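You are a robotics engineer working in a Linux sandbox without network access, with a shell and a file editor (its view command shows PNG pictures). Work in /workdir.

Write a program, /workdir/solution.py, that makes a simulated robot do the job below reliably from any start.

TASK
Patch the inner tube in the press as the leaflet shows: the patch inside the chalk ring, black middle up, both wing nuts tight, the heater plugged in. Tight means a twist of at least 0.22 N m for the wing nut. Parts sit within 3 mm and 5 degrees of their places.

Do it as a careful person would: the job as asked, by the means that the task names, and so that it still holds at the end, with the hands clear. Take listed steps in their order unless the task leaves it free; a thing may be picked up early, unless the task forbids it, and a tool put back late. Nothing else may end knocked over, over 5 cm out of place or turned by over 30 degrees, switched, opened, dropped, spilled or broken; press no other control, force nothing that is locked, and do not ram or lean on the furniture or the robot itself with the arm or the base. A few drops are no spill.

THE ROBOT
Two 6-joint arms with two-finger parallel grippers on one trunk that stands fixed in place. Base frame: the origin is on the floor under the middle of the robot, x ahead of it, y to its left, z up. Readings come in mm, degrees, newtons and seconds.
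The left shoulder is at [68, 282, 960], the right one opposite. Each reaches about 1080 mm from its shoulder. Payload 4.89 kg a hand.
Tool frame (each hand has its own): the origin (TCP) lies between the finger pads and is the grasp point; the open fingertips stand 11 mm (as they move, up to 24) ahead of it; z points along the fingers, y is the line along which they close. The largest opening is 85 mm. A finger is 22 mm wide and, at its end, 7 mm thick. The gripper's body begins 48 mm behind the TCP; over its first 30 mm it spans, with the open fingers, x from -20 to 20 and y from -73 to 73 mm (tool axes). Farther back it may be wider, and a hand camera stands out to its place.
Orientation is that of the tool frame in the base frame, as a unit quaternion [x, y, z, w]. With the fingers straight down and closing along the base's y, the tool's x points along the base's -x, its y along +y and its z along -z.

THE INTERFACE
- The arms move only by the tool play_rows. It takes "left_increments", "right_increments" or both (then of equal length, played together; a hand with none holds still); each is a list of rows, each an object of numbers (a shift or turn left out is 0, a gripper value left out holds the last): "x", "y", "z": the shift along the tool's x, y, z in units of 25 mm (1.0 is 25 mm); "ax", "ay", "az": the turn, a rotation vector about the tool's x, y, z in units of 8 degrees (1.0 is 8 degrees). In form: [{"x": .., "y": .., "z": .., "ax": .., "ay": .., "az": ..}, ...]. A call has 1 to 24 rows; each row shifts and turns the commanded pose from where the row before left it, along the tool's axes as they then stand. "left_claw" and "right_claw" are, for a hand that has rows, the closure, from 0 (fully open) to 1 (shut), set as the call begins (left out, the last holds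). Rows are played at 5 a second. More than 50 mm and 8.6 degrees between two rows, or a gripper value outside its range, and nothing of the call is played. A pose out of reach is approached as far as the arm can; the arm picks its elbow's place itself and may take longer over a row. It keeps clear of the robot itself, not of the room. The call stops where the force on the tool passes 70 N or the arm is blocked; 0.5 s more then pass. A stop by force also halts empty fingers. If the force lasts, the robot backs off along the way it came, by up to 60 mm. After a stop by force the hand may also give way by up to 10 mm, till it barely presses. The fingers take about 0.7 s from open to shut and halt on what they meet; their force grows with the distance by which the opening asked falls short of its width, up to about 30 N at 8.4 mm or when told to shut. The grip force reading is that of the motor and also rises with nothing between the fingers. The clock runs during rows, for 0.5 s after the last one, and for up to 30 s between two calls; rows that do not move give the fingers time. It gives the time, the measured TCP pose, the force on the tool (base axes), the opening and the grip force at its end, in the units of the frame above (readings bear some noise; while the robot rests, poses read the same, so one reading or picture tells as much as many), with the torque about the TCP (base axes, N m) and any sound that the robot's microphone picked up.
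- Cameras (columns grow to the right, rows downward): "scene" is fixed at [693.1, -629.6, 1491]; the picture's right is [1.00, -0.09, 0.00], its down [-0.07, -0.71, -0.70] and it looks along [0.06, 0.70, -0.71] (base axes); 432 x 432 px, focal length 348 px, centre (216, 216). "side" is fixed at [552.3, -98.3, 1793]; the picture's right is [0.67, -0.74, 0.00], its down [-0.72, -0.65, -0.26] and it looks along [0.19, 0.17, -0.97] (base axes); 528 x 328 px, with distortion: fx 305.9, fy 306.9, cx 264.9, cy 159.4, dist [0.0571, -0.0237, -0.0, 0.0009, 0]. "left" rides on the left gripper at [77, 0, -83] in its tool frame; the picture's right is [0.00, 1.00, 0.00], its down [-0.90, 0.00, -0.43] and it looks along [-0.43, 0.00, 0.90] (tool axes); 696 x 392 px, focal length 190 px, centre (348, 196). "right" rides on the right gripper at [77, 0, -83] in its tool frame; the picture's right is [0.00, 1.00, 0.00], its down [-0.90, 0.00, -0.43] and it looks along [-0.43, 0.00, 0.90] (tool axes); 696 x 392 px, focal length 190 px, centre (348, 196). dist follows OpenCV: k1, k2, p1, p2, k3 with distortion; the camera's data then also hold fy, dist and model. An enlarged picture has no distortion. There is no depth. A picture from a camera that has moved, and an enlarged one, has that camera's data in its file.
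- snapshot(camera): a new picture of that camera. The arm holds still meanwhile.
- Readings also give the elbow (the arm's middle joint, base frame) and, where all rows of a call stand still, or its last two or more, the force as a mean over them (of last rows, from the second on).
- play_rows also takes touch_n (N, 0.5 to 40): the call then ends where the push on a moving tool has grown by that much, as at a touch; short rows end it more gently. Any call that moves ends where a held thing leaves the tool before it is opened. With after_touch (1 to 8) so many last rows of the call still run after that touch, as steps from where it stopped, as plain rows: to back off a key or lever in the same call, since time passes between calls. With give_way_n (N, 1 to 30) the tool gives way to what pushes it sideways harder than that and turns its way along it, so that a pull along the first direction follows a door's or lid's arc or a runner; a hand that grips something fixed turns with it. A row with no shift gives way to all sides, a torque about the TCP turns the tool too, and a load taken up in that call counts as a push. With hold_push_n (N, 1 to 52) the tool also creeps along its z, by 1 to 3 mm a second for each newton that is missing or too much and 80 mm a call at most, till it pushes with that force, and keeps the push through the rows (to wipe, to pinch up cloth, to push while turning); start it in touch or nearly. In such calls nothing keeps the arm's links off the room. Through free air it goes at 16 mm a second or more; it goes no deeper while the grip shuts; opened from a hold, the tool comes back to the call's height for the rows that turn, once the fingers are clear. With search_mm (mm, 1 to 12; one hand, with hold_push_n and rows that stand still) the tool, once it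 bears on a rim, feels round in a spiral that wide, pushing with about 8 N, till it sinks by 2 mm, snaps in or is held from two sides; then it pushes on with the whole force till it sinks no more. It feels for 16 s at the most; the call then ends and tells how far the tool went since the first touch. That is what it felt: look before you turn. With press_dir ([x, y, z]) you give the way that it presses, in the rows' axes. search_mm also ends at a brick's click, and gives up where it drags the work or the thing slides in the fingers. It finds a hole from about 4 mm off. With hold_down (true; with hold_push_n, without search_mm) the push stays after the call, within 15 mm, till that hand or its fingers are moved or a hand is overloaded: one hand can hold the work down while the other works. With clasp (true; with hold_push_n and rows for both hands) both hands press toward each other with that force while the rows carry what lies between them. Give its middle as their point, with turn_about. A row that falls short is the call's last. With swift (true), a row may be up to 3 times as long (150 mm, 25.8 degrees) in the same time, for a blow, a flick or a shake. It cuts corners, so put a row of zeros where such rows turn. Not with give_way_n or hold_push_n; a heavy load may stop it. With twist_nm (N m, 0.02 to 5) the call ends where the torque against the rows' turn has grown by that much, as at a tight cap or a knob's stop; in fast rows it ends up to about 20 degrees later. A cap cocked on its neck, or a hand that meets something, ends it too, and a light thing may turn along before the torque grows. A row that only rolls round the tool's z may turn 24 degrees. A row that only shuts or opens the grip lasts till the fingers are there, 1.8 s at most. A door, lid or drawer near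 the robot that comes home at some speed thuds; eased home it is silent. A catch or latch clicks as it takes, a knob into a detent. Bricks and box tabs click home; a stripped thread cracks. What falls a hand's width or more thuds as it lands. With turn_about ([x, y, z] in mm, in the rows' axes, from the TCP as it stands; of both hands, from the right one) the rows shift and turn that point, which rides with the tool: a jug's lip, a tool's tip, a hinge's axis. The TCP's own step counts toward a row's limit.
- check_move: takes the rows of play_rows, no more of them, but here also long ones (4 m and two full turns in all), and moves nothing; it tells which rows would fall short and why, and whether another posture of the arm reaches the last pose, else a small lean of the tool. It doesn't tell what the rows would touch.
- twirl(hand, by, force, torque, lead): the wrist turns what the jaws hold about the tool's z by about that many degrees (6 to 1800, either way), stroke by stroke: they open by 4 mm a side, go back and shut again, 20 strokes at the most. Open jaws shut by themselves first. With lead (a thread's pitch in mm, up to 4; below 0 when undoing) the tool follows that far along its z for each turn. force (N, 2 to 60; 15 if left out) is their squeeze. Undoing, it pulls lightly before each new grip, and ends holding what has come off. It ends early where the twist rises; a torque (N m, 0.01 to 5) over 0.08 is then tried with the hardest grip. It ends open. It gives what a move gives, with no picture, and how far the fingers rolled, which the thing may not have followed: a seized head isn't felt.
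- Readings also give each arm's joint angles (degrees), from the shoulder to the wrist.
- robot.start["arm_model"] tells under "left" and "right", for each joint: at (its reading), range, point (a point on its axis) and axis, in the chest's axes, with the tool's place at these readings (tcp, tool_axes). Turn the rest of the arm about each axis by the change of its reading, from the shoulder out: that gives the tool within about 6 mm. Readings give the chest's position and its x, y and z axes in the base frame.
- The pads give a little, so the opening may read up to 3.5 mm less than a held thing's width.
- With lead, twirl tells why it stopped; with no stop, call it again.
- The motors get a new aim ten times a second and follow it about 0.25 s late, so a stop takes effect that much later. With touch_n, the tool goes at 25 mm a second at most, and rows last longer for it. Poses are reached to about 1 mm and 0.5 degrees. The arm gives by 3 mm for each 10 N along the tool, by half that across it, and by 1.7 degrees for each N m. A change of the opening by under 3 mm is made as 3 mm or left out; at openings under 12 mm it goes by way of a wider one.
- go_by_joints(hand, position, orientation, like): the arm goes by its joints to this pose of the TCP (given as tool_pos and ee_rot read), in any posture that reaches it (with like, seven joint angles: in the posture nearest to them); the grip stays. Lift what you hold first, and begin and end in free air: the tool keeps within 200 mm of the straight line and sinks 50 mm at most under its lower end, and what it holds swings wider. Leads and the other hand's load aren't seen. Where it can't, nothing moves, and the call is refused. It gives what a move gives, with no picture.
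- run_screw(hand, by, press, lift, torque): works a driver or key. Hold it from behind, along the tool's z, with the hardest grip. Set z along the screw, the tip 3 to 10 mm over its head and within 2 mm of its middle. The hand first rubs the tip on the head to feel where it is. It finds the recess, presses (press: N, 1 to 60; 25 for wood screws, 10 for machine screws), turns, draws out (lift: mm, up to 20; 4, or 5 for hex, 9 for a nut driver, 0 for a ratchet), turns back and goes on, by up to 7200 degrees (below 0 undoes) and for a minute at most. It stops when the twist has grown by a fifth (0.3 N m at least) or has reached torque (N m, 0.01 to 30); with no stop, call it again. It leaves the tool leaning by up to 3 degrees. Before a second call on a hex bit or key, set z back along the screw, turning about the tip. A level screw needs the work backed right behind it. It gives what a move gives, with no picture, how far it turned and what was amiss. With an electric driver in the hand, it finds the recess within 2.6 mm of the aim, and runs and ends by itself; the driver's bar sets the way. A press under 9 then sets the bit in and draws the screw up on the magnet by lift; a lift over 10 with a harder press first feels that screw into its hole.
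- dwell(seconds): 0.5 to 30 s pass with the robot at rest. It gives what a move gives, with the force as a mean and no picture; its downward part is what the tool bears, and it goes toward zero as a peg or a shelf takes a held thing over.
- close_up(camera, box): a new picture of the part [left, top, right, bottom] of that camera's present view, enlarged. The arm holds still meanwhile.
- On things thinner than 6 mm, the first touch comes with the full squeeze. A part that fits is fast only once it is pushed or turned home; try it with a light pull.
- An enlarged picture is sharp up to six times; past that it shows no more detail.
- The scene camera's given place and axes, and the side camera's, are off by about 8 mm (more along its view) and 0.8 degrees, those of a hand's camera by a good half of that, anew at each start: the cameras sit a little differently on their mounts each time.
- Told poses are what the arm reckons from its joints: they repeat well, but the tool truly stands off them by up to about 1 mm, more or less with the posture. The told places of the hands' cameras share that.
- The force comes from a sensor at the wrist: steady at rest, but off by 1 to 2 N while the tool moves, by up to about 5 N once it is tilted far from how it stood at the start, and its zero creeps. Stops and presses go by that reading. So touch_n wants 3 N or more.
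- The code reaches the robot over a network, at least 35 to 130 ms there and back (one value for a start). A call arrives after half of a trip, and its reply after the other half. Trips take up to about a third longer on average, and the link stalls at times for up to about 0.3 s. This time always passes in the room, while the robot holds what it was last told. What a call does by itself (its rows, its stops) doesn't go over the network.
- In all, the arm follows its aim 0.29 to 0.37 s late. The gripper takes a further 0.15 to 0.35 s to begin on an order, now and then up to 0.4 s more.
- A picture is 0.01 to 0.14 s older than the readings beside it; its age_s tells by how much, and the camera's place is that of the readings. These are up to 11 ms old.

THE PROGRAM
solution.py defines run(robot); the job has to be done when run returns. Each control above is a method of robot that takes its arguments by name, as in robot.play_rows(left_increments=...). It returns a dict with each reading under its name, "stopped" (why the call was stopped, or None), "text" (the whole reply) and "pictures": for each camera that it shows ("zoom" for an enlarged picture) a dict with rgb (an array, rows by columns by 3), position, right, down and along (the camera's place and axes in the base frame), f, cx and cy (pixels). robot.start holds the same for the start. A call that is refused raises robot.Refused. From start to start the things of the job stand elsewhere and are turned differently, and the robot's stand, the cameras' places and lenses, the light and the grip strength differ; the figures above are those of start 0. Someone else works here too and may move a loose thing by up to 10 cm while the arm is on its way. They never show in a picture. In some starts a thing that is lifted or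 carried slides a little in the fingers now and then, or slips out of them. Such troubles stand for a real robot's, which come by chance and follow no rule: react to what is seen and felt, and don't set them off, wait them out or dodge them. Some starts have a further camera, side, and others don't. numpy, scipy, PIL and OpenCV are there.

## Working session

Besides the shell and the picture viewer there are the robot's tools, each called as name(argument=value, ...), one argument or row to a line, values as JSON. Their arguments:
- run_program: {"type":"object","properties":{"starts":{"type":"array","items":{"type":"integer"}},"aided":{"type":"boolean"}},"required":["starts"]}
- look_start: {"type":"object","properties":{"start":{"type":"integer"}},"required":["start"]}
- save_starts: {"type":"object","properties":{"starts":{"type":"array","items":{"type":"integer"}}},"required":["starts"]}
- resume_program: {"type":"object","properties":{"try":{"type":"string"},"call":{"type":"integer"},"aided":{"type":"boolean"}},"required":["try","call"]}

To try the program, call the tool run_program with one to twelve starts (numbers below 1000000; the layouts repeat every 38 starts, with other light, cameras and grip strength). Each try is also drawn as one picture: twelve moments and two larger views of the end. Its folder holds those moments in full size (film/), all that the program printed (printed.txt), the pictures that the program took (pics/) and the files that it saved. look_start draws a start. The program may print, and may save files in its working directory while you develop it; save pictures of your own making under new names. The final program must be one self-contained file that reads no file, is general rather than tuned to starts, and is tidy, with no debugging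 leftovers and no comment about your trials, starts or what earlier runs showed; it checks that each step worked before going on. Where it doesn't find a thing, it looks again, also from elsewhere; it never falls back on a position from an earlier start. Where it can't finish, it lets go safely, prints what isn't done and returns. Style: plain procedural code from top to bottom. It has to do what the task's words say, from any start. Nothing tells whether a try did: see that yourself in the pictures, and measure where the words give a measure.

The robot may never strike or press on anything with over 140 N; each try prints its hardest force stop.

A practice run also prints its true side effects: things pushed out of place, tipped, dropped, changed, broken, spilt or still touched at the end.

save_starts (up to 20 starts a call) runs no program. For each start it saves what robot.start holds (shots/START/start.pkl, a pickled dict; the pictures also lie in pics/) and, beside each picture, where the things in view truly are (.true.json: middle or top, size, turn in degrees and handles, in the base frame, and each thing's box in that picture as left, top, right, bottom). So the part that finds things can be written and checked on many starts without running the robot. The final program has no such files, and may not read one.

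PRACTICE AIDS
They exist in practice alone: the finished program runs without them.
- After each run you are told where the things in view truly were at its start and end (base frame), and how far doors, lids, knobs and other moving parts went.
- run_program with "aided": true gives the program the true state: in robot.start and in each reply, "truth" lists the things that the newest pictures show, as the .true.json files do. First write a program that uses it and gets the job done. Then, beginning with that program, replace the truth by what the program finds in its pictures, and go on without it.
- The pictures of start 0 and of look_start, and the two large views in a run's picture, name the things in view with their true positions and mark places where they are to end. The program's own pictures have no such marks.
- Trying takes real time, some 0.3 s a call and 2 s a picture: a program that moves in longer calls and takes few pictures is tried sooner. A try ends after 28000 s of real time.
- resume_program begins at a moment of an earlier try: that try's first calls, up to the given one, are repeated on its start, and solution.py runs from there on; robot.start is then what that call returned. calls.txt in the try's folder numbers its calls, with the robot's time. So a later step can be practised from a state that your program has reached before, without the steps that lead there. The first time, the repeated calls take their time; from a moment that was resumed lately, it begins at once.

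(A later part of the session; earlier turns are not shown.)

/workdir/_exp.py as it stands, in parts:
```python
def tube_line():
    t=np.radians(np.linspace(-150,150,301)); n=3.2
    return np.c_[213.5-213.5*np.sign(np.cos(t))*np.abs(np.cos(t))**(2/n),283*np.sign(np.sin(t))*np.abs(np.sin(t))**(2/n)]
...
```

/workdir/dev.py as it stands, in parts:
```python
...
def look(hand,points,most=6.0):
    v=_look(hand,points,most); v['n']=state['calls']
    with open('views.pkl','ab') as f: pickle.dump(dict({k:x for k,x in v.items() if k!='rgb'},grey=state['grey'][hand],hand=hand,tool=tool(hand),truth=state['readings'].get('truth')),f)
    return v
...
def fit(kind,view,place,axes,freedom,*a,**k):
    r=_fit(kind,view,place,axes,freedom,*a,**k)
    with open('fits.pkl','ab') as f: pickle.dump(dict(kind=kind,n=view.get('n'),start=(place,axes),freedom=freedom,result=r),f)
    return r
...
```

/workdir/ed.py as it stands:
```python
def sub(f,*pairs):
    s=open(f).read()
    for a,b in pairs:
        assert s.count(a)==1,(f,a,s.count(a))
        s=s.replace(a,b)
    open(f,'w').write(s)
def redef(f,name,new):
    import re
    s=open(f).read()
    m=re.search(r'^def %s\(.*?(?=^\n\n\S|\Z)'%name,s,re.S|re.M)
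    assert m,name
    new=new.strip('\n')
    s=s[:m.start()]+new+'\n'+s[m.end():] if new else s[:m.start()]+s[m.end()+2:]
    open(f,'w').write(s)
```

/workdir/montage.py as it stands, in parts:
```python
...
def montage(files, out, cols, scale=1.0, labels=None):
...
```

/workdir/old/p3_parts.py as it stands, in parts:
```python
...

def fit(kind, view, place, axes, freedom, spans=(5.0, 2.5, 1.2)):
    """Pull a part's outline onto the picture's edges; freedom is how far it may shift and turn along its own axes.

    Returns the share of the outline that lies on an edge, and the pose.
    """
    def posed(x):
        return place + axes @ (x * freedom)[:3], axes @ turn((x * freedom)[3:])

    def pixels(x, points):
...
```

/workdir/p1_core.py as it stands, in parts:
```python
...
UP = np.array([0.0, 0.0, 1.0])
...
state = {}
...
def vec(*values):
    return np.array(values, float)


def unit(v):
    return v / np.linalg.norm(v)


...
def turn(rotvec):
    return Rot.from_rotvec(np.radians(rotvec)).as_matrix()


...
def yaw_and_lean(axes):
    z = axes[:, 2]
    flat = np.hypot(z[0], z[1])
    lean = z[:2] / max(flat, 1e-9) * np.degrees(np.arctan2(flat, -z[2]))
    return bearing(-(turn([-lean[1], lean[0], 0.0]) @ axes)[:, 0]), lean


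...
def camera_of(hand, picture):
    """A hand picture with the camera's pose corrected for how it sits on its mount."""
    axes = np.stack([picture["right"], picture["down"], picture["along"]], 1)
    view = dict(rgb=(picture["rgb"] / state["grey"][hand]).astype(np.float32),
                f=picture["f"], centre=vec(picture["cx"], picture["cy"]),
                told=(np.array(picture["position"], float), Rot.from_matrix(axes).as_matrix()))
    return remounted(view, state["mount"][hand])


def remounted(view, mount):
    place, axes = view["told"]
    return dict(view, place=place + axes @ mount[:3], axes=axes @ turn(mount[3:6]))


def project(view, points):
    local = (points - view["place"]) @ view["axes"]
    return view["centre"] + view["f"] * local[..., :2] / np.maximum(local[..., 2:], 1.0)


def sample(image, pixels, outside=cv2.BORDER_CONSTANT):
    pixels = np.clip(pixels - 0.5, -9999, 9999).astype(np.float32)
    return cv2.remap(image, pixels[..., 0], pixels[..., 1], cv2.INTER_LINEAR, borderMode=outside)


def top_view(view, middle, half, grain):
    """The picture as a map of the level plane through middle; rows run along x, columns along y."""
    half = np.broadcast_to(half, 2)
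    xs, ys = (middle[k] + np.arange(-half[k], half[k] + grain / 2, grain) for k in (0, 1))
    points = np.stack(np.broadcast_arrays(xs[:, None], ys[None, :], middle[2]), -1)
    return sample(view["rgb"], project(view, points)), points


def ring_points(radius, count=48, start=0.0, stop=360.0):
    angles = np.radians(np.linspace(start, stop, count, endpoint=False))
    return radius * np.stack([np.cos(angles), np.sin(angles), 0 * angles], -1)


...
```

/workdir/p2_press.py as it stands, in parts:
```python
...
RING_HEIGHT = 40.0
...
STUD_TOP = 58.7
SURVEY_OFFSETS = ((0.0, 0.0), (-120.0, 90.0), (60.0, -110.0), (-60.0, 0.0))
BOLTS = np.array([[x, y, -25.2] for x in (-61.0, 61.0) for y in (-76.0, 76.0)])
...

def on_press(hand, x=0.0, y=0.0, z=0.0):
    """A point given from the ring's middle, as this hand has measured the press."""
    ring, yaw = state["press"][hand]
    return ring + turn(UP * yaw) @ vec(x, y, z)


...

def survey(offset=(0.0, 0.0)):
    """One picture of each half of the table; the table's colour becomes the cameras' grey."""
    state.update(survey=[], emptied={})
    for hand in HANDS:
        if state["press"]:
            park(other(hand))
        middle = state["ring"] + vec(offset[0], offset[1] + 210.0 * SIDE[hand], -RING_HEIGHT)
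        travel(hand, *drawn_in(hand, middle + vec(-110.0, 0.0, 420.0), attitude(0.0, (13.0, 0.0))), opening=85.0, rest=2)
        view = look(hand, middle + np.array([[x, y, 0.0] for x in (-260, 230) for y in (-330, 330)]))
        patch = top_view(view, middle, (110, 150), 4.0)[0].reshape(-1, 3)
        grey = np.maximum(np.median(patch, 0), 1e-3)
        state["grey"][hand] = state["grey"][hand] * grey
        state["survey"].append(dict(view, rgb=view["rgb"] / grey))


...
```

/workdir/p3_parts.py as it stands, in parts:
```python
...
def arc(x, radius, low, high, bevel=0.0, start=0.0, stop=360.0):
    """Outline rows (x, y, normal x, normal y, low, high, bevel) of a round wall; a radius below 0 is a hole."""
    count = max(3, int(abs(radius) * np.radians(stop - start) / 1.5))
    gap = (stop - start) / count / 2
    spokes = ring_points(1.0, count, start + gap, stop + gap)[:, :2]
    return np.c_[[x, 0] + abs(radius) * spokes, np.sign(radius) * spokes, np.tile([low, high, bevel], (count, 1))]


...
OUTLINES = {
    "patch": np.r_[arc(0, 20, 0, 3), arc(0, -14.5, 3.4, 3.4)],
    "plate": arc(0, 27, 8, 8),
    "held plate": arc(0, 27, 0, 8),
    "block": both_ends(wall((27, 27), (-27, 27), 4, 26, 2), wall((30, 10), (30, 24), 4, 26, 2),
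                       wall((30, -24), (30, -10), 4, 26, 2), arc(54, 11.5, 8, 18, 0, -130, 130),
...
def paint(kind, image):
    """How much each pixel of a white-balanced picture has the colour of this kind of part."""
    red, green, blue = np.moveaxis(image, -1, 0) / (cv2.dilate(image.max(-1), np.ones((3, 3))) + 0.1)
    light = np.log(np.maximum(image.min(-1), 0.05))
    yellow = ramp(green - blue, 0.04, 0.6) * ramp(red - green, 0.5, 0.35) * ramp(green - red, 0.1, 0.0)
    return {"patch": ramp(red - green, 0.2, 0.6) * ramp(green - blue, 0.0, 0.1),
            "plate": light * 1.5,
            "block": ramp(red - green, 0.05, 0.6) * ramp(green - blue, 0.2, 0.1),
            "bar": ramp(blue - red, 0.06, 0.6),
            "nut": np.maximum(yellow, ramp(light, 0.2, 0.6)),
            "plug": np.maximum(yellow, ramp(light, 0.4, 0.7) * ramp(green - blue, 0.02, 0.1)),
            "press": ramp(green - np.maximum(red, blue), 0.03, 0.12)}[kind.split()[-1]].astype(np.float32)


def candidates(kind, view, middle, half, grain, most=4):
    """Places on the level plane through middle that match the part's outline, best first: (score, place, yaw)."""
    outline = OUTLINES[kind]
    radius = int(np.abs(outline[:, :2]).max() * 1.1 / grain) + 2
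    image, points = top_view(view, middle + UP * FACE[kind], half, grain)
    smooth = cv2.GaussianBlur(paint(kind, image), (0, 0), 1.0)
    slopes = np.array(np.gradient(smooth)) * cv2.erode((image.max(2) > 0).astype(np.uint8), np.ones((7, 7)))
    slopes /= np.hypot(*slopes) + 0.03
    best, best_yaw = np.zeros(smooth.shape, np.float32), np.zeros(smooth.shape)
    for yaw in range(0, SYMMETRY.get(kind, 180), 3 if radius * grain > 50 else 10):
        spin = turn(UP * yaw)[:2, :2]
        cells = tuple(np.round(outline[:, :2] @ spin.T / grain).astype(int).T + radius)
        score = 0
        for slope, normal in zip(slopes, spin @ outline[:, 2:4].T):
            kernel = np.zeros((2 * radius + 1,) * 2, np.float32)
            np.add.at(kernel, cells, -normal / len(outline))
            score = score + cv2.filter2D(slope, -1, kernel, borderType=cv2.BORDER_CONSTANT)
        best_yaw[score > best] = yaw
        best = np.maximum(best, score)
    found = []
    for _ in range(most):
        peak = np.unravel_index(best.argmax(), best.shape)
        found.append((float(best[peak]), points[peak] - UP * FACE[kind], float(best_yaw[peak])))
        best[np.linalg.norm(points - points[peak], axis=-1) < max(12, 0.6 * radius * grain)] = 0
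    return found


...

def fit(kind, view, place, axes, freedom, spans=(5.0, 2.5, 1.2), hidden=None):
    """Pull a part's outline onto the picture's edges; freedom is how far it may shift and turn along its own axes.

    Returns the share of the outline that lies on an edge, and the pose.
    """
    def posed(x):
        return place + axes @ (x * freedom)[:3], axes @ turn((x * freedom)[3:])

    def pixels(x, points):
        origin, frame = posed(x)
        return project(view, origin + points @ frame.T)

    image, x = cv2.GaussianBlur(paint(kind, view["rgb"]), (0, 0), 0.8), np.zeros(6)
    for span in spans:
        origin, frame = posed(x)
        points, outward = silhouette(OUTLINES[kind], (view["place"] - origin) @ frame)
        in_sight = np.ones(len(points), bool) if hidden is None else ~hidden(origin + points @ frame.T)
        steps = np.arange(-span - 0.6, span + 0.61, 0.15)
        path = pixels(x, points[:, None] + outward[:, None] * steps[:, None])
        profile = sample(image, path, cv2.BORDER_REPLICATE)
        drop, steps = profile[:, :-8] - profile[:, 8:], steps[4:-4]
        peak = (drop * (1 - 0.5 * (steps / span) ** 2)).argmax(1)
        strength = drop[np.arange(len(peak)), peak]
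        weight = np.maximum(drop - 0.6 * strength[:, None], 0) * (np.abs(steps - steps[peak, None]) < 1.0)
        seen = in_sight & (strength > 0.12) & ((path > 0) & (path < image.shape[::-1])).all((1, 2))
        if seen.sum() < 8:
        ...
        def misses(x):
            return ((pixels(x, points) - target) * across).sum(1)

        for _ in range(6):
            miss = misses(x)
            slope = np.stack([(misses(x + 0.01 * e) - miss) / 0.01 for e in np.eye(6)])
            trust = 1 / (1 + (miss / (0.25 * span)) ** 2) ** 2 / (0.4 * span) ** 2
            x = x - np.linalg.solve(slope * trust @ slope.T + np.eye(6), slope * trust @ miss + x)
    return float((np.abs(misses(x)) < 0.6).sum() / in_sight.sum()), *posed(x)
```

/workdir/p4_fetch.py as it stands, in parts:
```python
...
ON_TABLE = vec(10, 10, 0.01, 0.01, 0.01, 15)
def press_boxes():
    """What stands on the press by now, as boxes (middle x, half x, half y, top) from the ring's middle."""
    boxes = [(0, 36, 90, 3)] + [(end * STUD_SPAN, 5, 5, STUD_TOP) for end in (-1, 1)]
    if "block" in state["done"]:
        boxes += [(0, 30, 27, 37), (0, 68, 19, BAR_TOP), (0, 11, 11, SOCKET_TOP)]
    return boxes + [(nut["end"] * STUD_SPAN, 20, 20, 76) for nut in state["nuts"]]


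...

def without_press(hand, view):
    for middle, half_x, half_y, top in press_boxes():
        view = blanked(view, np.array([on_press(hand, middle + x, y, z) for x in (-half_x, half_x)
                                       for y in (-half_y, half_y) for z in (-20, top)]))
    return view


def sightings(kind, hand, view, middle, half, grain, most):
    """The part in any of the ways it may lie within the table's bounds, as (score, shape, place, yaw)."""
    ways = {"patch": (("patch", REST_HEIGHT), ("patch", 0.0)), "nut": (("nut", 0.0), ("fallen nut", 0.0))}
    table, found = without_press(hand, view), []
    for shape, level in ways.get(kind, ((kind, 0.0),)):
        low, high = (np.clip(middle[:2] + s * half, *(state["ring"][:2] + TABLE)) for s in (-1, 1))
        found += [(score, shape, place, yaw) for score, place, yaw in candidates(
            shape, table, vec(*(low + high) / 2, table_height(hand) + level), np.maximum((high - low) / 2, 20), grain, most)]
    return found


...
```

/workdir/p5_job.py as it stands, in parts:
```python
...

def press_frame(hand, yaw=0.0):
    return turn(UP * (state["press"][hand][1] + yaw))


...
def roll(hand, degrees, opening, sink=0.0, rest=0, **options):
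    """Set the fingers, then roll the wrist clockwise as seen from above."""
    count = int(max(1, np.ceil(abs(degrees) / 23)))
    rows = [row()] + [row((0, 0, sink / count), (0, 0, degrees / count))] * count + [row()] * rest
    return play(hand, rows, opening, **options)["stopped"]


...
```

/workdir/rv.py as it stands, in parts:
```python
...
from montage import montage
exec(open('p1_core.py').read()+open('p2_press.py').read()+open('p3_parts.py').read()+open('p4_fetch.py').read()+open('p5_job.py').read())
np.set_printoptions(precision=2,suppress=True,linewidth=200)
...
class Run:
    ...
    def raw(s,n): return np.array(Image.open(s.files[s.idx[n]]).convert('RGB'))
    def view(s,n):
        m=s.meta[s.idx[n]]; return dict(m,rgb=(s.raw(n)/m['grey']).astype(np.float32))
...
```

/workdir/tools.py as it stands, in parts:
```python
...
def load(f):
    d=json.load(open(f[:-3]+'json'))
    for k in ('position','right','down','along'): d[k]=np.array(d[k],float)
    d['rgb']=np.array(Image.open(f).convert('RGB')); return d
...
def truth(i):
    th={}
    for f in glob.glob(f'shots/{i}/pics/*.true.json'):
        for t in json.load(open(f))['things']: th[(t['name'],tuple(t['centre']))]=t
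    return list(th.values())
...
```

```bash
cd /workdir && cat > _e.py <<'E'
from ed import *
sub('p1_core.py',
('''    view = dict(rgb=(picture["rgb"] / state["grey"][hand]).astype(np.float32),
                f=picture["f"], centre=vec(picture["cx"], picture["cy"]),
''','''    view = dict(rgb=(picture["rgb"] / state["grey"][hand]).astype(np.float32),
                in_sight=np.ones(picture["rgb"].shape[:2], np.float32),
                f=picture["f"], centre=vec(picture["cx"], picture["cy"]),
'''),
('''def ring_points(''','''def hiding(view, shapes):
    """The picture with what these convex shapes cover marked as out of sight."""
    in_sight = view["in_sight"].copy()
    for corners in shapes:
        cv2.fillConvexPoly(in_sight, cv2.convexHull(np.clip(project(view, corners), -9999, 9999).astype(np.int32)), 0)
    return dict(view, in_sight=in_sight)


def box_corners(xs, ys, zs):
    return np.array([(x, y, z) for x in xs for y in ys for z in zs], float)


def ring_points('''))
sub('p2_press.py',
('''SURVEY_OFFSETS =''','''TUBE_RADIUS = 20.0
TUBE_LOOP = (213.5, 283.0)
SURVEY_OFFSETS ='''),
('''def survey(''','''def tube_line(hand):
    """Points on the tube's middle line, a rounded oblong that runs through the press."""
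    spokes = ring_points(1.0, 720)
    oblong = spokes / np.linalg.norm(spokes[:, :2] / TUBE_LOOP, 3.2, axis=1)[:, None]
    return on_press(hand) + (oblong + vec(TUBE_LOOP[0], 0.0, TUBE_RADIUS - RING_HEIGHT)) @ press_frame(hand).T


def from_tube(hand, points):
    """The level steps from the tube's middle line to these points."""
    steps = (np.reshape(points, (-1, 1, 3)) - tube_line(hand)) * [1, 1, 0]
    return steps[np.arange(len(steps)), np.linalg.norm(steps, axis=2).argmin(1)]


def survey('''),
('''def on_press(hand, x=0.0, y=0.0, z=0.0):
    """A point given from the ring's middle, as this hand has measured the press."""
    ring, yaw = state["press"][hand]
    return ring + turn(UP * yaw) @ vec(x, y, z)
''','''def press_frame(hand):
    return turn(UP * state["press"][hand][1])


def on_press(hand, x=0.0, y=0.0, z=0.0):
    """A point given from the ring's middle, as this hand has measured the press."""
    return state["press"][hand][0] + press_frame(hand) @ vec(x, y, z)
'''))
redef('p5_job.py','press_frame','')
sub('p3_parts.py',
('''"patch": np.r_[arc(0, 20, 0, 3), arc(0, -14.5, 3.4, 3.4)],''','''"patch": np.r_[arc(0, 19.75, 0, 3), arc(0, -14.25, 3.4, 3.4)],'''),
('''    "held plate": arc(0, 27, 0, 8),
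''',''),
('''    slopes = np.array(np.gradient(smooth)) * cv2.erode((image.max(2) > 0).astype(np.uint8), np.ones((7, 7)))
''','''    in_sight = cv2.erode(sample(view["in_sight"], project(view, points)), np.ones((3, 3)))
    slopes = np.array(np.gradient(smooth)) * in_sight
'''),
('''        score = 0
        for slope, normal in zip(slopes, spin @ outline[:, 2:4].T):
            kernel = np.zeros((2 * radius + 1,) * 2, np.float32)
            np.add.at(kernel, cells, -normal / len(outline))
            score = score + cv2.filter2D(slope, -1, kernel, borderType=cv2.BORDER_CONSTANT)
''','''        means = []
        for layer, weights in zip((*slopes, in_sight), (*(-spin @ outline[:, 2:4].T), 1.0)):
            kernel = np.zeros((2 * radius + 1,) * 2, np.float32)
            np.add.at(kernel, cells, weights / len(outline))
            means.append(cv2.filter2D(layer, -1, kernel, borderType=cv2.BORDER_CONSTANT))
        score = share_of_outline(means[0] + means[1], means[2])
'''),
('''def candidates(''','''def share_of_outline(matched, in_sight):
    """How well an outline matches; where it is out of sight, it counts only a little against it."""
    return matched / (0.3 + 0.7 * in_sight)


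def candidates('''),
('''spans=(5.0, 2.5, 1.2), hidden=None):''','''spans=(5.0, 2.5, 1.2)):'''),
('''        in_sight = np.ones(len(points), bool) if hidden is None else ~hidden(origin + points @ frame.T)
''','''        in_sight = sample(view["in_sight"], pixels(x, points[None]))[0] > 0.5
'''),
('''    return float((np.abs(misses(x)) < 0.6).sum() / in_sight.sum()), *posed(x)''',
'''    return share_of_outline((np.abs(misses(x)) < 0.6).sum() / len(seen), in_sight.mean()), *posed(x)'''))
redef('p4_fetch.py','blanked','')
redef('p4_fetch.py','without_press','''
def table_in(hand, view):
    """The picture with the press and the tube marked as hiding the table."""
    press = [on_press(hand, middle) + box_corners((-half_x, half_x), (-half_y, half_y), (-20, top)) @ press_frame(hand).T
             for middle, half_x, half_y, top in press_boxes()]
    ball = np.concatenate([ring_points(TUBE_RADIUS * np.cos(a), 12) + UP * TUBE_RADIUS * np.sin(a) for a in np.arange(-3, 4) * 0.4])
    line = tube_line(hand)[::8]
    return hiding(view, press + [np.r_[a + ball, b + ball] for a, b in zip(line, np.roll(line, 1, 0))])
''')
sub('p4_fetch.py',
('''    table, found = without_press(hand, view), []
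''','''    found = []
'''),('''shape, table, vec(''','''shape, view, vec('''))
E
python3 _e.py && sed -i 's/return dict(m,rgb=(s.raw(n)\/m\[.grey.\]).astype(np.float32))/return dict(m,rgb=(s.raw(n)\/m["grey"]).astype(np.float32),in_sight=np.ones(s.raw(n).shape[:2],np.float32))/' rv.py && sed -i "s/if k!='rgb'}/if k not in('rgb','in_sight')}/" dev.py && cat > t_hid.py <<'E'
from rv import *
import time
from tools import truth
ims=[];lab=[]
for tag in ('031_start1','031_start3','031_start16','031_start18'):
    R=Run(tag); st=pickle.load(open(R.d+'/state_end.pkl','rb')); state.update(st)
    T=[t for t in truth(int(tag[9:])) if 'mould plate' in t['name']]
    if not T: T=[t for m in R.meta for t in (m['truth'] or []) if 'mould plate' in t['name']]
    p=vec(*T[0]['centre'][:2],740); print(tag,p-state['ring'],from_tube('right',p))
    for m in R.meta:
        if not(m['n']<5 or m['n']>27): continue
        v=R.view(m['n']); h=m['hand']
        if m['n']<5:
            v=remounted(v,state['mount'][h]); v['rgb']=(R.raw(m['n'])/state['grey'][h]).astype(np.float32)
        t0=time.time(); v=table_in(h,v); t1=time.time()
        px=project(v,p)
        S=sightings('plate',h,v,state['ring'] if m['n']<5 else m['tool'][0],500 if m['n']<5 else 160,1.5,3)
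        print(' ',m['n'],h,(m['tool'][0]-p).round(),'in view' if (px>0).all() and (px<(696,392)).all() else 'out',' '.join('%.2f/%.2f(%.0f)'%(s,f[0],np.linalg.norm((f[1]-p)[:2])) for s,_,q,_ in S for f in [fit('plate',v,q,np.eye(3),ON_TABLE)]),'%.2f %.2f'%(t1-t0,time.time()-t1))
        if m['n'] in (4,38,44) and tag in('031_start1','031_start18'):
            im=R.raw(m['n']).copy(); im[cv2.morphologyEx(v['in_sight'],cv2.MORPH_GRADIENT,np.ones((2,2)))>0]=(0,255,0); ims.append(im); lab.append(str(m['n']))
montage(ims,'m1.png',3,0.7,lab)
E
python3 t_hid.py
```

```text
031_start1 [ 21.05 199.82 -40.26] [[-3.71  0.71 -0.  ]]
  2 right [-101. -385.  420.] in view 0.44/0.22(270) 0.42/0.25(263) 0.42/0.22(153) 0.00 0.17
  4 left [-101.   35.  420.] in view 0.49/0.20(103) 0.47/0.33(459) 0.46/0.32(442) 0.00 0.17
  29 right [ -70. -359.  171.] out 0.47/0.15(249) 0.44/0.27(418) 0.44/0.32(271) 0.00 0.12
  31 right [  -2. -460.  170.] out 0.47/0.39(419) 0.46/0.27(409) 0.38/0.18(401) 0.00 0.11
  33 right [  80. -480.  171.] out 0.41/0.14(472) 0.40/0.22(410) 0.38/0.16(373) 0.00 0.11
  36 left [-72. -40. 172.] in view 0.48/0.35(102) 0.47/0.60(1) 0.43/0.20(176) 0.00 0.11
  38 left [ -1.  60. 170.] in view 0.45/0.22(148) 0.41/0.59(1) 0.39/0.12(56) 0.00 0.11
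  40 left [ 79.  80. 170.] out 0.37/0.08(264) 0.36/0.00(112) 0.35/0.09(283) 0.00 0.12
  44 left [  0.  -0. 120.] in view 0.49/0.22(86) 0.44/0.25(100) 0.41/0.17(79) 0.00 0.11
  47 left [  0.  -0. 120.] in view 0.49/0.55(1) 0.48/0.19(90) 0.43/0.12(94) 0.00 0.11
031_start3 [ 14.23 172.44 -40.36] [[-0.28 -1.23 -0.  ]]
  2 right [-195. -308.  420.] in view 0.53/0.13(373) 0.50/0.20(283) 0.46/0.00(429) 0.00 0.16
  4 left [-195.  112.  420.] in view 0.60/0.37(430) 0.48/0.26(349) 0.46/0.17(80) 0.00 0.16
  29 right [ -63. -334.  171.] out 0.43/0.22(221) 0.40/0.27(244) 0.39/0.23(296) 0.00 0.11
  31 right [   7. -434.  170.] out 0.44/0.14(438) 0.42/0.19(373) 0.41/0.28(398) 0.00 0.11
  33 right [  87. -453.  170.] out 0.41/0.19(377) 0.39/0.21(340) 0.34/0.08(481) 0.00 0.11
  36 left [-65. -12. 169.] in view 0.53/0.29(76) 0.48/0.26(157) 0.46/0.14(148) 0.00 0.11
  38 left [  5.  88. 170.] in view 0.46/0.16(83) 0.39/0.11(56) 0.39/0.20(64) 0.00 0.11
  40 left [ 84. 108. 170.] out 0.38/0.13(301) 0.37/0.10(334) 0.37/0.07(288) 0.00 0.11
  44 left [  0.  -0. 121.] in view 0.52/0.28(80) 0.49/0.24(68) 0.47/0.28(121) 0.00 0.11
  47 left [  1.  -0. 120.] in view 0.56/0.27(67) 0.51/0.55(1) 0.48/0.18(89) 0.00 0.12
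031_start16 [   8.82 -164.11  -40.56] [[-2.24 -0.28 -0.  ]]
  2 right [-89.  29. 419.] in view 0.46/0.26(117) 0.43/0.27(129) 0.42/0.10(200) 0.00 0.17
  4 left [-89. 450. 420.] in view 0.54/0.24(460) 0.49/0.22(288) 0.47/0.30(130) 0.00 0.17
  29 right [-60.   4. 170.] in view 0.48/0.28(78) 0.47/0.28(117) 0.45/0.28(75) 0.00 0.11
  31 right [ 10. -97. 170.] in view 0.50/0.35(81) 0.47/0.23(124) 0.44/0.24(56) 0.00 0.12
  33 right [  89. -117.  169.] out 0.43/0.21(128) 0.42/0.16(195) 0.42/0.22(61) 0.00 0.11
  36 left [-59. 324. 170.] out 0.47/0.28(233) 0.45/0.36(288) 0.43/0.19(211) 0.00 0.11
  38 left [ 11. 424. 170.] out 0.41/0.19(363) 0.39/0.25(326) 0.38/0.18(386) 0.00 0.11
  40 left [ 91. 444. 170.] out 0.38/0.08(577) 0.38/0.14(605) 0.36/0.11(621) 0.00 0.11
  45 right [ -0.   1. 120.] in view 0.52/0.31(69) 0.45/0.19(79) 0.44/0.20(110) 0.00 0.11
  48 right [ -0.   1. 166.] in view 0.55/0.41(1) 0.48/0.27(63) 0.48/0.25(114) 0.00 0.11
031_start18 [ 19.9  237.58 -40.45] [[-18.9   12.02  -0.  ]]
  2 right [-251. -323.  420.] in view 0.66/0.73(2) 0.45/0.19(205) 0.42/0.13(366) 0.00 0.17
  4 left [-251.   98.  420.] in view 0.75/0.83(2) 0.48/0.19(451) 0.46/0.34(136) 0.00 0.16
  29 right [ -72. -398.  170.] out 0.47/0.18(284) 0.44/0.29(360) 0.42/0.26(307) 0.00 0.11
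  31 right [  -1. -497.  169.] out 0.44/0.27(452) 0.40/0.27(433) 0.38/0.28(392) 0.00 0.11
  33 right [  78. -517.  170.] out 0.46/0.15(418) 0.41/0.22(450) 0.39/0.18(506) 0.00 0.11
  36 left [-67. -77. 172.] in view 0.72/0.79(1) 0.47/0.21(135) 0.43/0.30(188) 0.00 0.11
  38 left [ -0.  23. 171.] in view 0.73/0.82(1) 0.44/0.31(54) 0.38/0.19(101) 0.00 0.11
  40 left [ 79.  42. 170.] out 0.38/0.13(219) 0.37/0.12(268) 0.35/0.11(282) 0.00 0.11
  44 left [ -5.   2. 120.] in view 0.70/0.80(1) 0.44/0.15(97) 0.41/0.24(54) 0.00 0.11
  47 left [ -6.   2. 121.] in view 0.53/0.60(1) 0.40/0.23(138) 0.37/0.00(90) 0.00 0.12
```

View /workdir/m1.png

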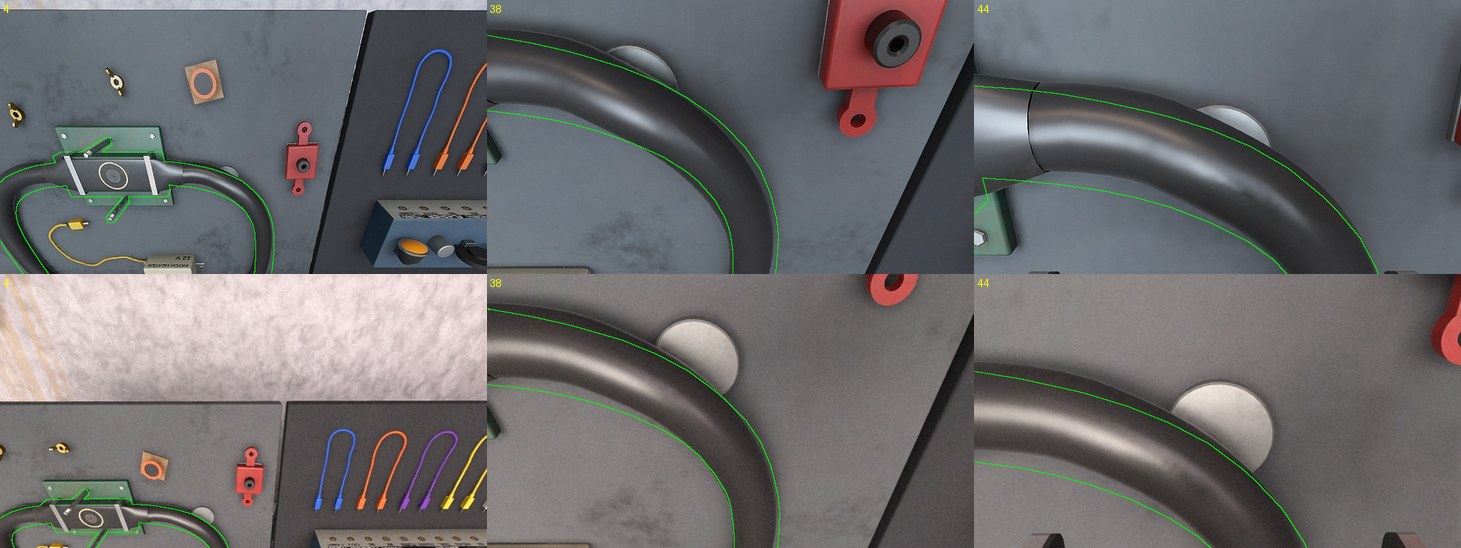

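```bash
cd /workdir && cat > t_hid2.py <<'E'
from rv import *
from tools import truth
CASES=[]
for tag in ('031_start1','031_start3','031_start16','031_start18'):
    R=Run(tag); st=pickle.load(open(R.d+'/state_end.pkl','rb')); state.update(st)
    T=[t for t in truth(int(tag[9:])) if 'mould plate' in t['name']]
    if not T: T=[t for m in R.meta for t in (m['truth'] or []) if 'mould plate' in t['name']]
    p=vec(*T[0]['centre'][:2],740)
    for m in R.meta:
        if not(m['n']<5 or m['n']>27): continue
        v=R.view(m['n']); h=m['hand']
        if m['n']<5:
            v=remounted(v,state['mount'][h]); v['rgb']=(R.raw(m['n'])/state['grey'][h]).astype(np.float32)
        CASES.append((tag,st,m,h,v,p))
if __name__=='__main__':
  ims=[];lab=[]
  for tag,st,m,h,v,p in CASES:
    px=project(v,p)
    if (px>0).all() and (px<(696,392)).all() and tag!='031_start18' and np.linalg.norm((m['tool'][0]-p)[:2])<250:
        im,_=top_view(v,p+UP*8,45,0.45); ims.append((im*100).clip(0,255).astype(np.uint8)); lab.append('%s %d'%(tag[9:],m['n']))
  montage(ims,'m1.png',5,1.0,lab)
E
python3 t_hid2.py
```

```text
(no output)
```

View /workdir/m1.png

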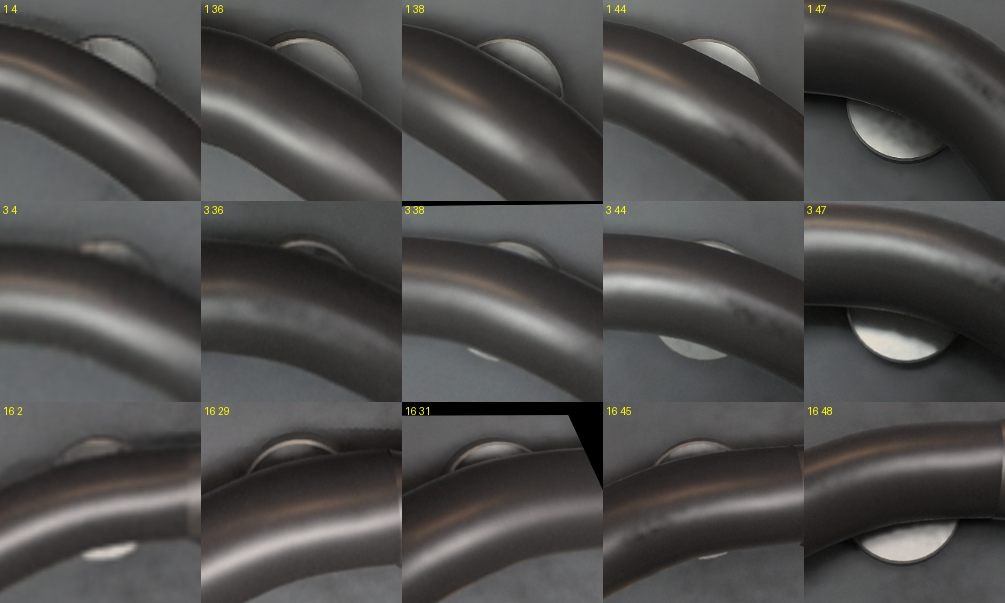

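```bash
cd /workdir && cat > t_hid3.py <<'E'
import rv,sys
from t_hid2 import *
G=rv.__dict__
# open plates from run 025
OPEN=[]
for d in sorted(glob.glob('runs/025_*')+glob.glob('runs/023_*')):
    R=Run(d[5:]); 
    if not os.path.exists(d+'/state_end.pkl'): continue
    st=pickle.load(open(d+'/state_end.pkl','rb')); st=dict(st,done=[],nuts=[])
    T=[t for t in truth(int(d.split('start')[1])%38) if 'mould plate' in t['name']]
    if not T or len(st['press'])<2: continue
    p=vec(*T[0]['centre'][:2],740)
    ns={f['n'] for f in R.fits if f['kind']=='plate'}
    for m in R.meta:
        if m['n']<5 or m['n'] in ns and 905<m['tool'][0][2]<915:
            v=R.view(m['n']); h=m['hand']
            if m['n']<5: v=remounted(v,st['mount'][h]); v['rgb']=(R.raw(m['n'])/st['grey'][h]).astype(np.float32)
            OPEN.append((d[5:],st,m,h,v,p))
src=open('p3_parts.py').read(); s4=open('p4_fetch.py').read()
def trial(name,*pairs,show=False):
    s=src+s4
    for a,b in pairs:
        assert a in s,a
        s=s.replace(a,b)
    exec(s,G)
    out={}
    for grp,cases in (('hid',CASES),('open',OPEN)):
      for tag,st,m,h,v,p in cases:
        state.update(st); v=G['table_in'](h,v); sv=m['n']<5
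        S=G['sightings']('plate',h,v,state['ring'] if sv else m['tool'][0],500 if sv else 160,1.5,4)
        F=[(s,f[0],np.linalg.norm((f[1]-p)[:2])) for s,_,q,_ in S for f in [G['fit']('plate',v,q,np.eye(3),ON_TABLE)]]
        t=[f for f in F if f[2]<6]; fl=[f for f in F if f[2]>=6]
        k=grp+(' sv' if sv else ' in'); o=out.setdefault(k,([],[]))
        if t: o[0].append('%s:%d %.2f/%.2f'%(tag[9:],m['n'],*t[0][:2]) if grp=='hid' else '%.2f/%.2f'%t[0][:2])
        if fl: o[1].append((max(f[0] for f in fl),max(f[1] for f in fl),max((f[0]+f[1])/2 for f in fl)))
    print(name)
    for k,(t,f) in out.items(): print('  ',k,'false',np.max(f,0),np.median(f,0),'|',' '.join(sorted(t)[:14]))
if __name__=='__main__':
    ball=('UP * TUBE_RADIUS * np.sin(a) for','UP * (TUBE_RADIUS * np.sin(a) + 8 * (a > 0)) for')
    trial('base')
    trial('ball',ball)
    trial('ball+0.08',ball,('+ 0.03','+ 0.08'))
    trial('ball+ramp',ball,('light * 1.5','np.maximum(light, -0.1) * 1.5'))
    trial('ball+ramp+0.06',ball,('light * 1.5','np.maximum(light, -0.1) * 1.5'),('+ 0.03','+ 0.06'))
E
python3 t_hid3.py
```

```text
base
   hid sv false [0.6  0.37 0.48] [0.49 0.3  0.38] | 18:2 0.66/0.73 18:4 0.75/0.83
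   hid in false [0.56 0.39 0.43] [0.46 0.27 0.35] | 16:48 0.55/0.41 18:36 0.72/0.79 18:38 0.73/0.82 18:44 0.70/0.80 18:47 0.53/0.60 1:36 0.47/0.60 1:38 0.41/0.59 1:47 0.49/0.55 3:47 0.51/0.55
   open sv false [0.58 0.47 0.49] [0.5  0.29 0.38] | 0.88/0.91 0.91/0.94 0.92/0.79 0.92/0.93 0.92/0.98 0.92/1.00 0.92/1.00 0.92/1.00 0.93/0.91 0.93/0.96 0.93/1.00 0.93/1.00
   open in false [0.58 0.36 0.44] [0.49 0.26 0.37] | 0.88/1.00 0.91/1.00 0.92/1.00 0.92/1.00 0.92/1.00 0.92/1.00 0.92/1.00 0.93/1.00
ball
   hid sv false [0.6  0.37 0.48] [0.49 0.3  0.38] | 18:2 0.66/0.73 18:4 0.75/0.83
   hid in false [0.56 0.39 0.43] [0.46 0.27 0.34] | 16:48 0.44/0.49 18:36 0.72/0.79 18:38 0.73/0.82 18:44 0.70/0.80 18:47 0.55/0.63 1:36 0.47/0.60 1:38 0.41/0.59 1:47 0.38/0.42 3:47 0.51/0.55
   open sv false [0.58 0.47 0.49] [0.5  0.29 0.38] | 0.88/0.91 0.91/0.94 0.92/0.79 0.92/0.93 0.92/0.98 0.92/1.00 0.92/1.00 0.92/1.00 0.93/0.91 0.93/0.96 0.93/1.00 0.93/1.00
   open in false [0.58 0.36 0.44] [0.49 0.26 0.37] | 0.88/1.00 0.91/1.00 0.92/1.00 0.92/1.00 0.92/1.00 0.92/1.00 0.92/1.00 0.93/1.00
ball+0.08
   hid sv false [0.45 0.37 0.41] [0.38 0.29 0.33] | 18:2 0.55/0.73 18:4 0.65/0.83
   hid in false [0.45 0.38 0.38] [0.36 0.27 0.32] | 16:48 0.40/0.49 18:36 0.62/0.79 18:38 0.64/0.82 18:44 0.62/0.80 18:47 0.48/0.61 1:36 0.40/0.60 1:38 0.35/0.59 1:47 0.33/0.42 3:47 0.46/0.55
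   open sv false [0.44 0.47 0.43] [0.4  0.29 0.33] | 0.79/0.76 0.81/0.93 0.81/0.98 0.81/1.00 0.82/0.79 0.82/0.94 0.82/1.00 0.82/1.00 0.83/0.91 0.83/1.00 0.84/0.96 0.84/1.00
   open in false [0.45 0.36 0.38] [0.39 0.26 0.31] | 0.76/1.00 0.80/1.00 0.81/1.00 0.81/1.00 0.81/1.00 0.81/1.00 0.82/1.00 0.83/1.00
ball+ramp
   hid sv false [0.49 0.26 0.37] [0.39 0.11 0.27] | 18:2 0.64/0.72 18:4 0.63/0.64 1:4 0.35/0.30
   hid in false [0.41 0.3  0.33] [0.32 0.15 0.23] | 16:48 0.42/0.49 18:36 0.61/0.68 18:38 0.62/0.69 18:44 0.63/0.74 18:47 0.59/0.63 1:36 0.35/0.39 1:38 0.33/0.37 1:44 0.41/0.48 1:47 0.36/0.42 3:47 0.48/0.54
   open sv false [0.5  0.29 0.37] [0.36 0.16 0.25] | 0.87/0.74 0.88/0.80 0.88/0.80 0.89/0.84 0.90/1.00 0.91/0.68 0.91/0.71 0.91/0.82 0.92/0.73 0.92/0.82 0.92/1.00 0.92/1.00
   open in false [0.47 0.32 0.37] [0.38 0.19 0.28] | 0.86/1.00 0.88/1.00 0.88/1.00 0.89/1.00 0.90/0.99 0.90/1.00 0.91/1.00 0.91/1.00
ball+ramp+0.06
   hid sv false [0.39 0.26 0.32] [0.31 0.17 0.22] | 18:2 0.56/0.72 18:4 0.55/0.64 1:4 0.29/0.30
   hid in false [0.34 0.32 0.29] [0.24 0.15 0.2 ] | 16:45 0.16/0.23 16:48 0.39/0.49 18:36 0.53/0.68 18:38 0.54/0.69 18:44 0.56/0.74 18:47 0.54/0.63 1:36 0.29/0.39 1:38 0.29/0.37 1:44 0.37/0.48 1:47 0.31/0.42 3:47 0.43/0.54
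   open sv false [0.41 0.3  0.33] [0.28 0.17 0.21] | 0.78/0.80 0.78/0.80 0.79/0.80 0.80/0.84 0.82/1.00 0.83/0.82 0.84/0.68 0.84/0.71 0.85/0.73 0.85/1.00 0.85/1.00 0.86/0.82
   open in false [0.39 0.32 0.33] [0.3  0.19 0.24] | 0.76/1.00 0.78/1.00 0.79/1.00 0.80/1.00 0.82/1.00 0.83/0.99 0.83/1.00 0.83/1.00
```

```bash
cd /workdir && cat > t_tube.py <<'E'
from t_hid2 import *
V=[(st,h,v) for tag,st,m,h,v,p in CASES if m['n']>27]
# offset of the tube's middle across the model line, per station along it
sp=ring_points(1.0,720); ob=sp/np.linalg.norm(sp[:,:2]/(213.5,283),3.2,axis=1)[:,None]+vec(213.5,0,-20)
for k in list(range(180,310,10))+list(range(420,550,10)):
    c=ob[k]; t=unit(ob[k+1]-ob[k-1]); n=np.cross(t,UP)   # outward
    offs=np.arange(-10,10.1,1); zs=np.arange(-4,14.1,2); sc=np.zeros((len(offs),len(zs))); cnt=0
    for st,h,v in V:
        C=st['press'][h][0]+c; px=project(v,C)
        if not((px>40).all() and (px<(656,352)).all()): continue
        g=np.log(v['rgb'].mean(2)+0.05); cnt+=1
        for i,o in enumerate(offs):
            for j,z in enumerate(zs):
                M=C+n*o+UP*z; e=M-v['place']; e-=t*(e@t); d=np.linalg.norm(e); s=unit(np.cross(e,t)); a=np.arcsin(20/d)
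                P=np.array([[M+t*u+r*(sg*s*np.cos(a)-unit(e)*np.sin(a)) for u in(-3,0,3) for sg in(-1,1)] for r in(19,21)])
                w=sample(g,project(v,P)); sc[i,j]+=np.abs(w[1]-w[0]).clip(0,0.4).mean()
    if cnt>1:
        i,j=np.unravel_index(sc.argmax(),sc.shape); print(c[:2].round(),cnt,'out',offs[i],'up',zs[j],'%.2f'%(sc.max()/cnt))
E
python3 t_tube.py
```

```text
[214. 283.] 4 out -4.0 up -4.0 0.27
[189. 283.] 4 out -3.0 up -4.0 0.23
[164. 282.] 4 out -3.0 up -4.0 0.21
[139. 280.] 8 out -1.0 up -4.0 0.21
[113. 275.] 8 out -2.0 up -4.0 0.20
[ 89. 266.] 8 out -2.0 up -4.0 0.18
[ 67. 253.] 15 out 3.0 up 4.0 0.17
[ 48. 236.] 14 out 2.0 up -2.0 0.18
[ 33. 215.] 14 out 2.0 up -4.0 0.21
[ 22. 192.] 14 out 10.0 up 4.0 0.21
[ 13. 168.] 14 out 6.0 up -4.0 0.26
[  8. 144.] 14 out 8.0 up 0.0 0.29
[  4. 121.] 8 out 4.0 up 2.0 0.29
[   4. -121.] 6 out 4.0 up 2.0 0.27
[   8. -144.] 10 out 8.0 up 0.0 0.28
[  13. -168.] 10 out 10.0 up 0.0 0.27
[  22. -192.] 10 out 10.0 up -2.0 0.22
[  33. -215.] 10 out 0.0 up -4.0 0.19
[  48. -236.] 10 out 5.0 up -4.0 0.22
[  67. -253.] 12 out 3.0 up -4.0 0.15
[  89. -266.] 8 out 1.0 up 8.0 0.21
[ 113. -275.] 8 out -1.0 up 2.0 0.24
[ 139. -280.] 8 out -2.0 up -4.0 0.28
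[ 164. -282.] 4 out -2.0 up -4.0 0.26
[ 189. -283.] 4 out -6.0 up 14.0 0.25
[ 213. -283.] 4 out -4.0 up -4.0 0.28
```

```bash
cd /workdir && cat > _e.py <<'E'
from ed import *
sub('p2_press.py',('''TUBE_LOOP = (213.5, 283.0)
''','''TUBE_BEND = 150.0  # the tube's middle line runs at this distance round the oblong TUBE_CORE
TUBE_CORE = np.array([[150.0, -130.0], [277.0, 130.0]])
'''))
redef('p2_press.py','tube_line','')
redef('p2_press.py','from_tube','''
def off_tube(hand, points):
    """How far points lie outside the tube's middle line, and the way outward there."""
    local = (points - on_press(hand))[..., :2]
    out = local - np.clip(local, *TUBE_CORE)
    distance = np.linalg.norm(out, axis=-1)
    return distance - TUBE_BEND, out @ np.eye(2, 3) / np.maximum(distance, 1.0)[..., None]
''')
redef('p4_fetch.py','table_in','''
def table_in(hand, view):
    """The picture with the press and the tube marked as hiding the table."""
    press = [box_corners((middle - half_x, middle + half_x), (-half_y, half_y), (-20, top))
             for middle, half_x, half_y, top in press_boxes()]
    wall_points = TUBE_RADIUS * ring_points(1.0, 16)
    hoops = [vec(*np.where(spoke[:2] > 0, TUBE_CORE[1], TUBE_CORE[0]), TUBE_RADIUS - RING_HEIGHT)
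             + spoke * (TUBE_BEND + wall_points[:, :1]) + UP * wall_points[:, 1:2] for spoke in ring_points(1.0, 60, 3, 363)]
    tube = [np.r_[hoops[k - 1], hoops[k]] for k in range(len(hoops))]
    return hiding(view, [on_press(hand) + corners @ press_frame(hand).T for corners in press + tube])
''')
E
python3 _e.py; sed -i '/^if __name__/,$d' t_hid3.py; cat >> t_hid3.py <<'E'
if __name__=='__main__':
    ball=('wall_points = TUBE_RADIUS *','wall_points = (TUBE_RADIUS+2) *')
    trial('base')
    trial('ball',ball)
    trial('ball+0.06',ball,('+ 0.03','+ 0.06'))
    trial('ball+ramp',ball,('light * 1.5','np.maximum(light, -0.2) * 1.5'))
    trial('ramp+0.06',('light * 1.5','np.maximum(light, -0.2) * 1.5'),('+ 0.03','+ 0.06'))
    trial('ball+ramp+0.06',ball,('light * 1.5','np.maximum(light, -0.2) * 1.5'),('+ 0.03','+ 0.06'))
E
python3 t_hid3.py | cut -c1-230; python3 - <<'E'
from t_hid2 import *
for tag,st,m,h,v,p in CASES:
    if m['n']>46: print(tag,m['n'],v['place']-p,yaw_and_lean(m['tool'][1]))
E
```

```text
base
   hid sv false [0.6  0.37 0.48] [0.48 0.3  0.38] | 16:2 0.45/0.42 16:4 0.47/0.57 18:2 0.66/0.77 18:4 0.72/0.80 1:2 0.42/0.53
   hid in false [0.56 0.37 0.44] [0.45 0.25 0.34] | 16:48 0.54/0.62 18:36 0.71/0.81 18:38 0.71/0.80 18:44 0.70/0.80 18:47 0.56/0.65 1:36 0.46/0.56 1:38 0.45/0.56 1:44 0.41/0.44 1:47 0.51/0.53 3:44 0.39/0.59 3:47 0.58/0.61
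   open sv false [0.56 0.47 0.49] [0.5  0.29 0.38] | 0.88/0.91 0.91/0.94 0.92/0.79 0.92/0.93 0.92/0.98 0.92/1.00 0.92/1.00 0.92/1.00 0.93/0.91 0.93/0.96 0.93/1.00 0.93/1.00
   open in false [0.57 0.42 0.43] [0.49 0.26 0.37] | 0.34/0.51 0.88/1.00 0.91/1.00 0.92/1.00 0.92/1.00 0.92/1.00 0.92/1.00 0.92/1.00 0.93/1.00
ball
   hid sv false [0.54 0.38 0.42] [0.48 0.29 0.37] | 18:2 0.65/0.77 18:4 0.70/0.79
   hid in false [0.56 0.34 0.42] [0.44 0.24 0.34] | 16:48 0.53/0.58 18:36 0.69/0.78 18:38 0.70/0.78 18:44 0.69/0.78 18:47 0.59/0.67 1:36 0.41/0.50 1:38 0.40/0.50 1:44 0.37/0.45 1:47 0.48/0.53 3:47 0.56/0.59
   open sv false [0.55 0.47 0.49] [0.5  0.29 0.38] | 0.88/0.91 0.91/0.94 0.92/0.79 0.92/0.93 0.92/0.98 0.92/1.00 0.92/1.00 0.92/1.00 0.93/0.91 0.93/0.96 0.93/1.00 0.93/1.00
   open in false [0.55 0.44 0.45] [0.48 0.24 0.34] | 0.88/1.00 0.91/1.00 0.92/1.00 0.92/1.00 0.92/1.00 0.92/1.00 0.92/1.00 0.93/1.00
ball+0.06
   hid sv false [0.46 0.33 0.37] [0.41 0.28 0.33] | 18:2 0.58/0.77 18:4 0.64/0.79
   hid in false [0.49 0.34 0.38] [0.39 0.26 0.31] | 16:48 0.51/0.58 18:36 0.63/0.78 18:38 0.65/0.78 18:44 0.64/0.78 18:47 0.55/0.67 1:36 0.37/0.50 1:38 0.37/0.50 1:44 0.33/0.45 1:47 0.46/0.53 3:47 0.54/0.59
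   open sv false [0.47 0.47 0.45] [0.43 0.29 0.35] | 0.82/0.91 0.85/0.93 0.85/0.94 0.85/0.98 0.85/1.00 0.86/0.79 0.86/1.00 0.86/1.00 0.86/1.00 0.87/0.91 0.87/0.96 0.88/1.00
   open in false [0.47 0.44 0.43] [0.41 0.25 0.31] | 0.80/1.00 0.84/1.00 0.85/1.00 0.85/1.00 0.85/1.00 0.85/1.00 0.85/1.00 0.87/1.00
ball+ramp
   hid sv false [0.52 0.25 0.37] [0.41 0.21 0.3 ] | 16:4 0.39/0.44 18:2 0.64/0.77 18:4 0.68/0.76 1:2 0.40/0.53 1:4 0.38/0.43
   hid in false [0.45 0.28 0.35] [0.35 0.18 0.26] | 16:48 0.52/0.58 18:36 0.66/0.74 18:38 0.67/0.78 18:44 0.67/0.78 18:47 0.61/0.67 1:36 0.40/0.48 1:38 0.39/0.50 1:44 0.37/0.45 1:47 0.46/0.52 3:47 0.50/0.50
   open sv false [0.52 0.3  0.4 ] [0.4  0.22 0.29] | 0.88/0.88 0.90/0.82 0.90/0.82 0.90/0.91 0.92/0.69 0.92/0.74 0.92/0.81 0.92/0.88 0.92/1.00 0.92/1.00 0.92/1.00 0.93/0.95
   open in false [0.47 0.44 0.45] [0.4  0.21 0.29] | 0.89/1.00 0.89/1.00 0.90/1.00 0.91/1.00 0.91/1.00 0.91/1.00 0.92/1.00 0.92/1.00
ramp+0.06
   hid sv false [0.42 0.25 0.33] [0.34 0.22 0.26] | 16:2 0.34/0.34 16:4 0.41/0.57 18:2 0.57/0.77 18:4 0.61/0.75 1:2 0.38/0.53 1:4 0.33/0.36 3:2 0.25/0.20
   hid in false [0.37 0.28 0.31] [0.27 0.19 0.23] | 16:45 0.28/0.45 16:48 0.49/0.58 18:36 0.59/0.74 18:38 0.61/0.77 18:44 0.61/0.78 18:47 0.55/0.65 1:36 0.36/0.49 1:38 0.37/0.50 1:44 0.38/0.42 1:47 0.43/0.50 3:44 0.36/0.58 3:47 0.
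   open sv false [0.43 0.3  0.36] [0.3  0.22 0.26] | 0.80/0.82 0.81/0.82 0.82/0.82 0.83/0.91 0.84/1.00 0.85/0.69 0.85/0.88 0.86/0.74 0.86/0.81 0.86/0.95 0.86/1.00 0.86/1.00
   open in false [0.42 0.43 0.43] [0.32 0.21 0.26] | 0.21/0.40 0.23/0.39 0.23/0.44 0.24/0.42 0.25/0.46 0.26/0.42 0.26/0.47 0.26/0.50 0.27/0.45 0.27/0.46 0.27/0.47 0.27/0.49 0.28/0.47 0.29/0.46
ball+ramp+0.06
   hid sv false [0.42 0.25 0.33] [0.34 0.22 0.26] | 16:4 0.34/0.44 18:2 0.56/0.77 18:4 0.61/0.76 1:2 0.33/0.53 1:4 0.32/0.43
   hid in false [0.37 0.28 0.31] [0.27 0.19 0.23] | 16:45 0.21/0.43 16:48 0.48/0.58 18:36 0.59/0.74 18:38 0.61/0.78 18:44 0.61/0.78 18:47 0.57/0.65 1:36 0.34/0.48 1:38 0.35/0.49 1:44 0.33/0.45 1:47 0.42/0.52 3:44 0.29/0.40 3:47 0.
   open sv false [0.43 0.3  0.36] [0.3  0.22 0.26] | 0.80/0.82 0.81/0.82 0.82/0.82 0.83/0.91 0.84/1.00 0.85/0.69 0.85/0.88 0.86/0.74 0.86/0.81 0.86/0.95 0.86/1.00 0.86/1.00
   open in false [0.43 0.46 0.44] [0.32 0.21 0.26] | 0.80/1.00 0.81/1.00 0.82/1.00 0.83/1.00 0.84/1.00 0.84/1.00 0.85/1.00 0.85/1.00
031_start1 47 [ 75.8    2.61 199.94] (179.77081718752441, array([-0.11,  0.  ]))
031_start3 47 [ 74.83   7.15 205.17] (-179.88540847917102, array([-0.34, -0.11]))
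031_start16 48 [ 83.86  -4.4  256.17] (175.8723605430861, array([-0.01, -0.34]))
031_start18 47 [ 70.63   4.53 205.53] (-179.5416362084918, array([-0.11, -0.  ]))
```

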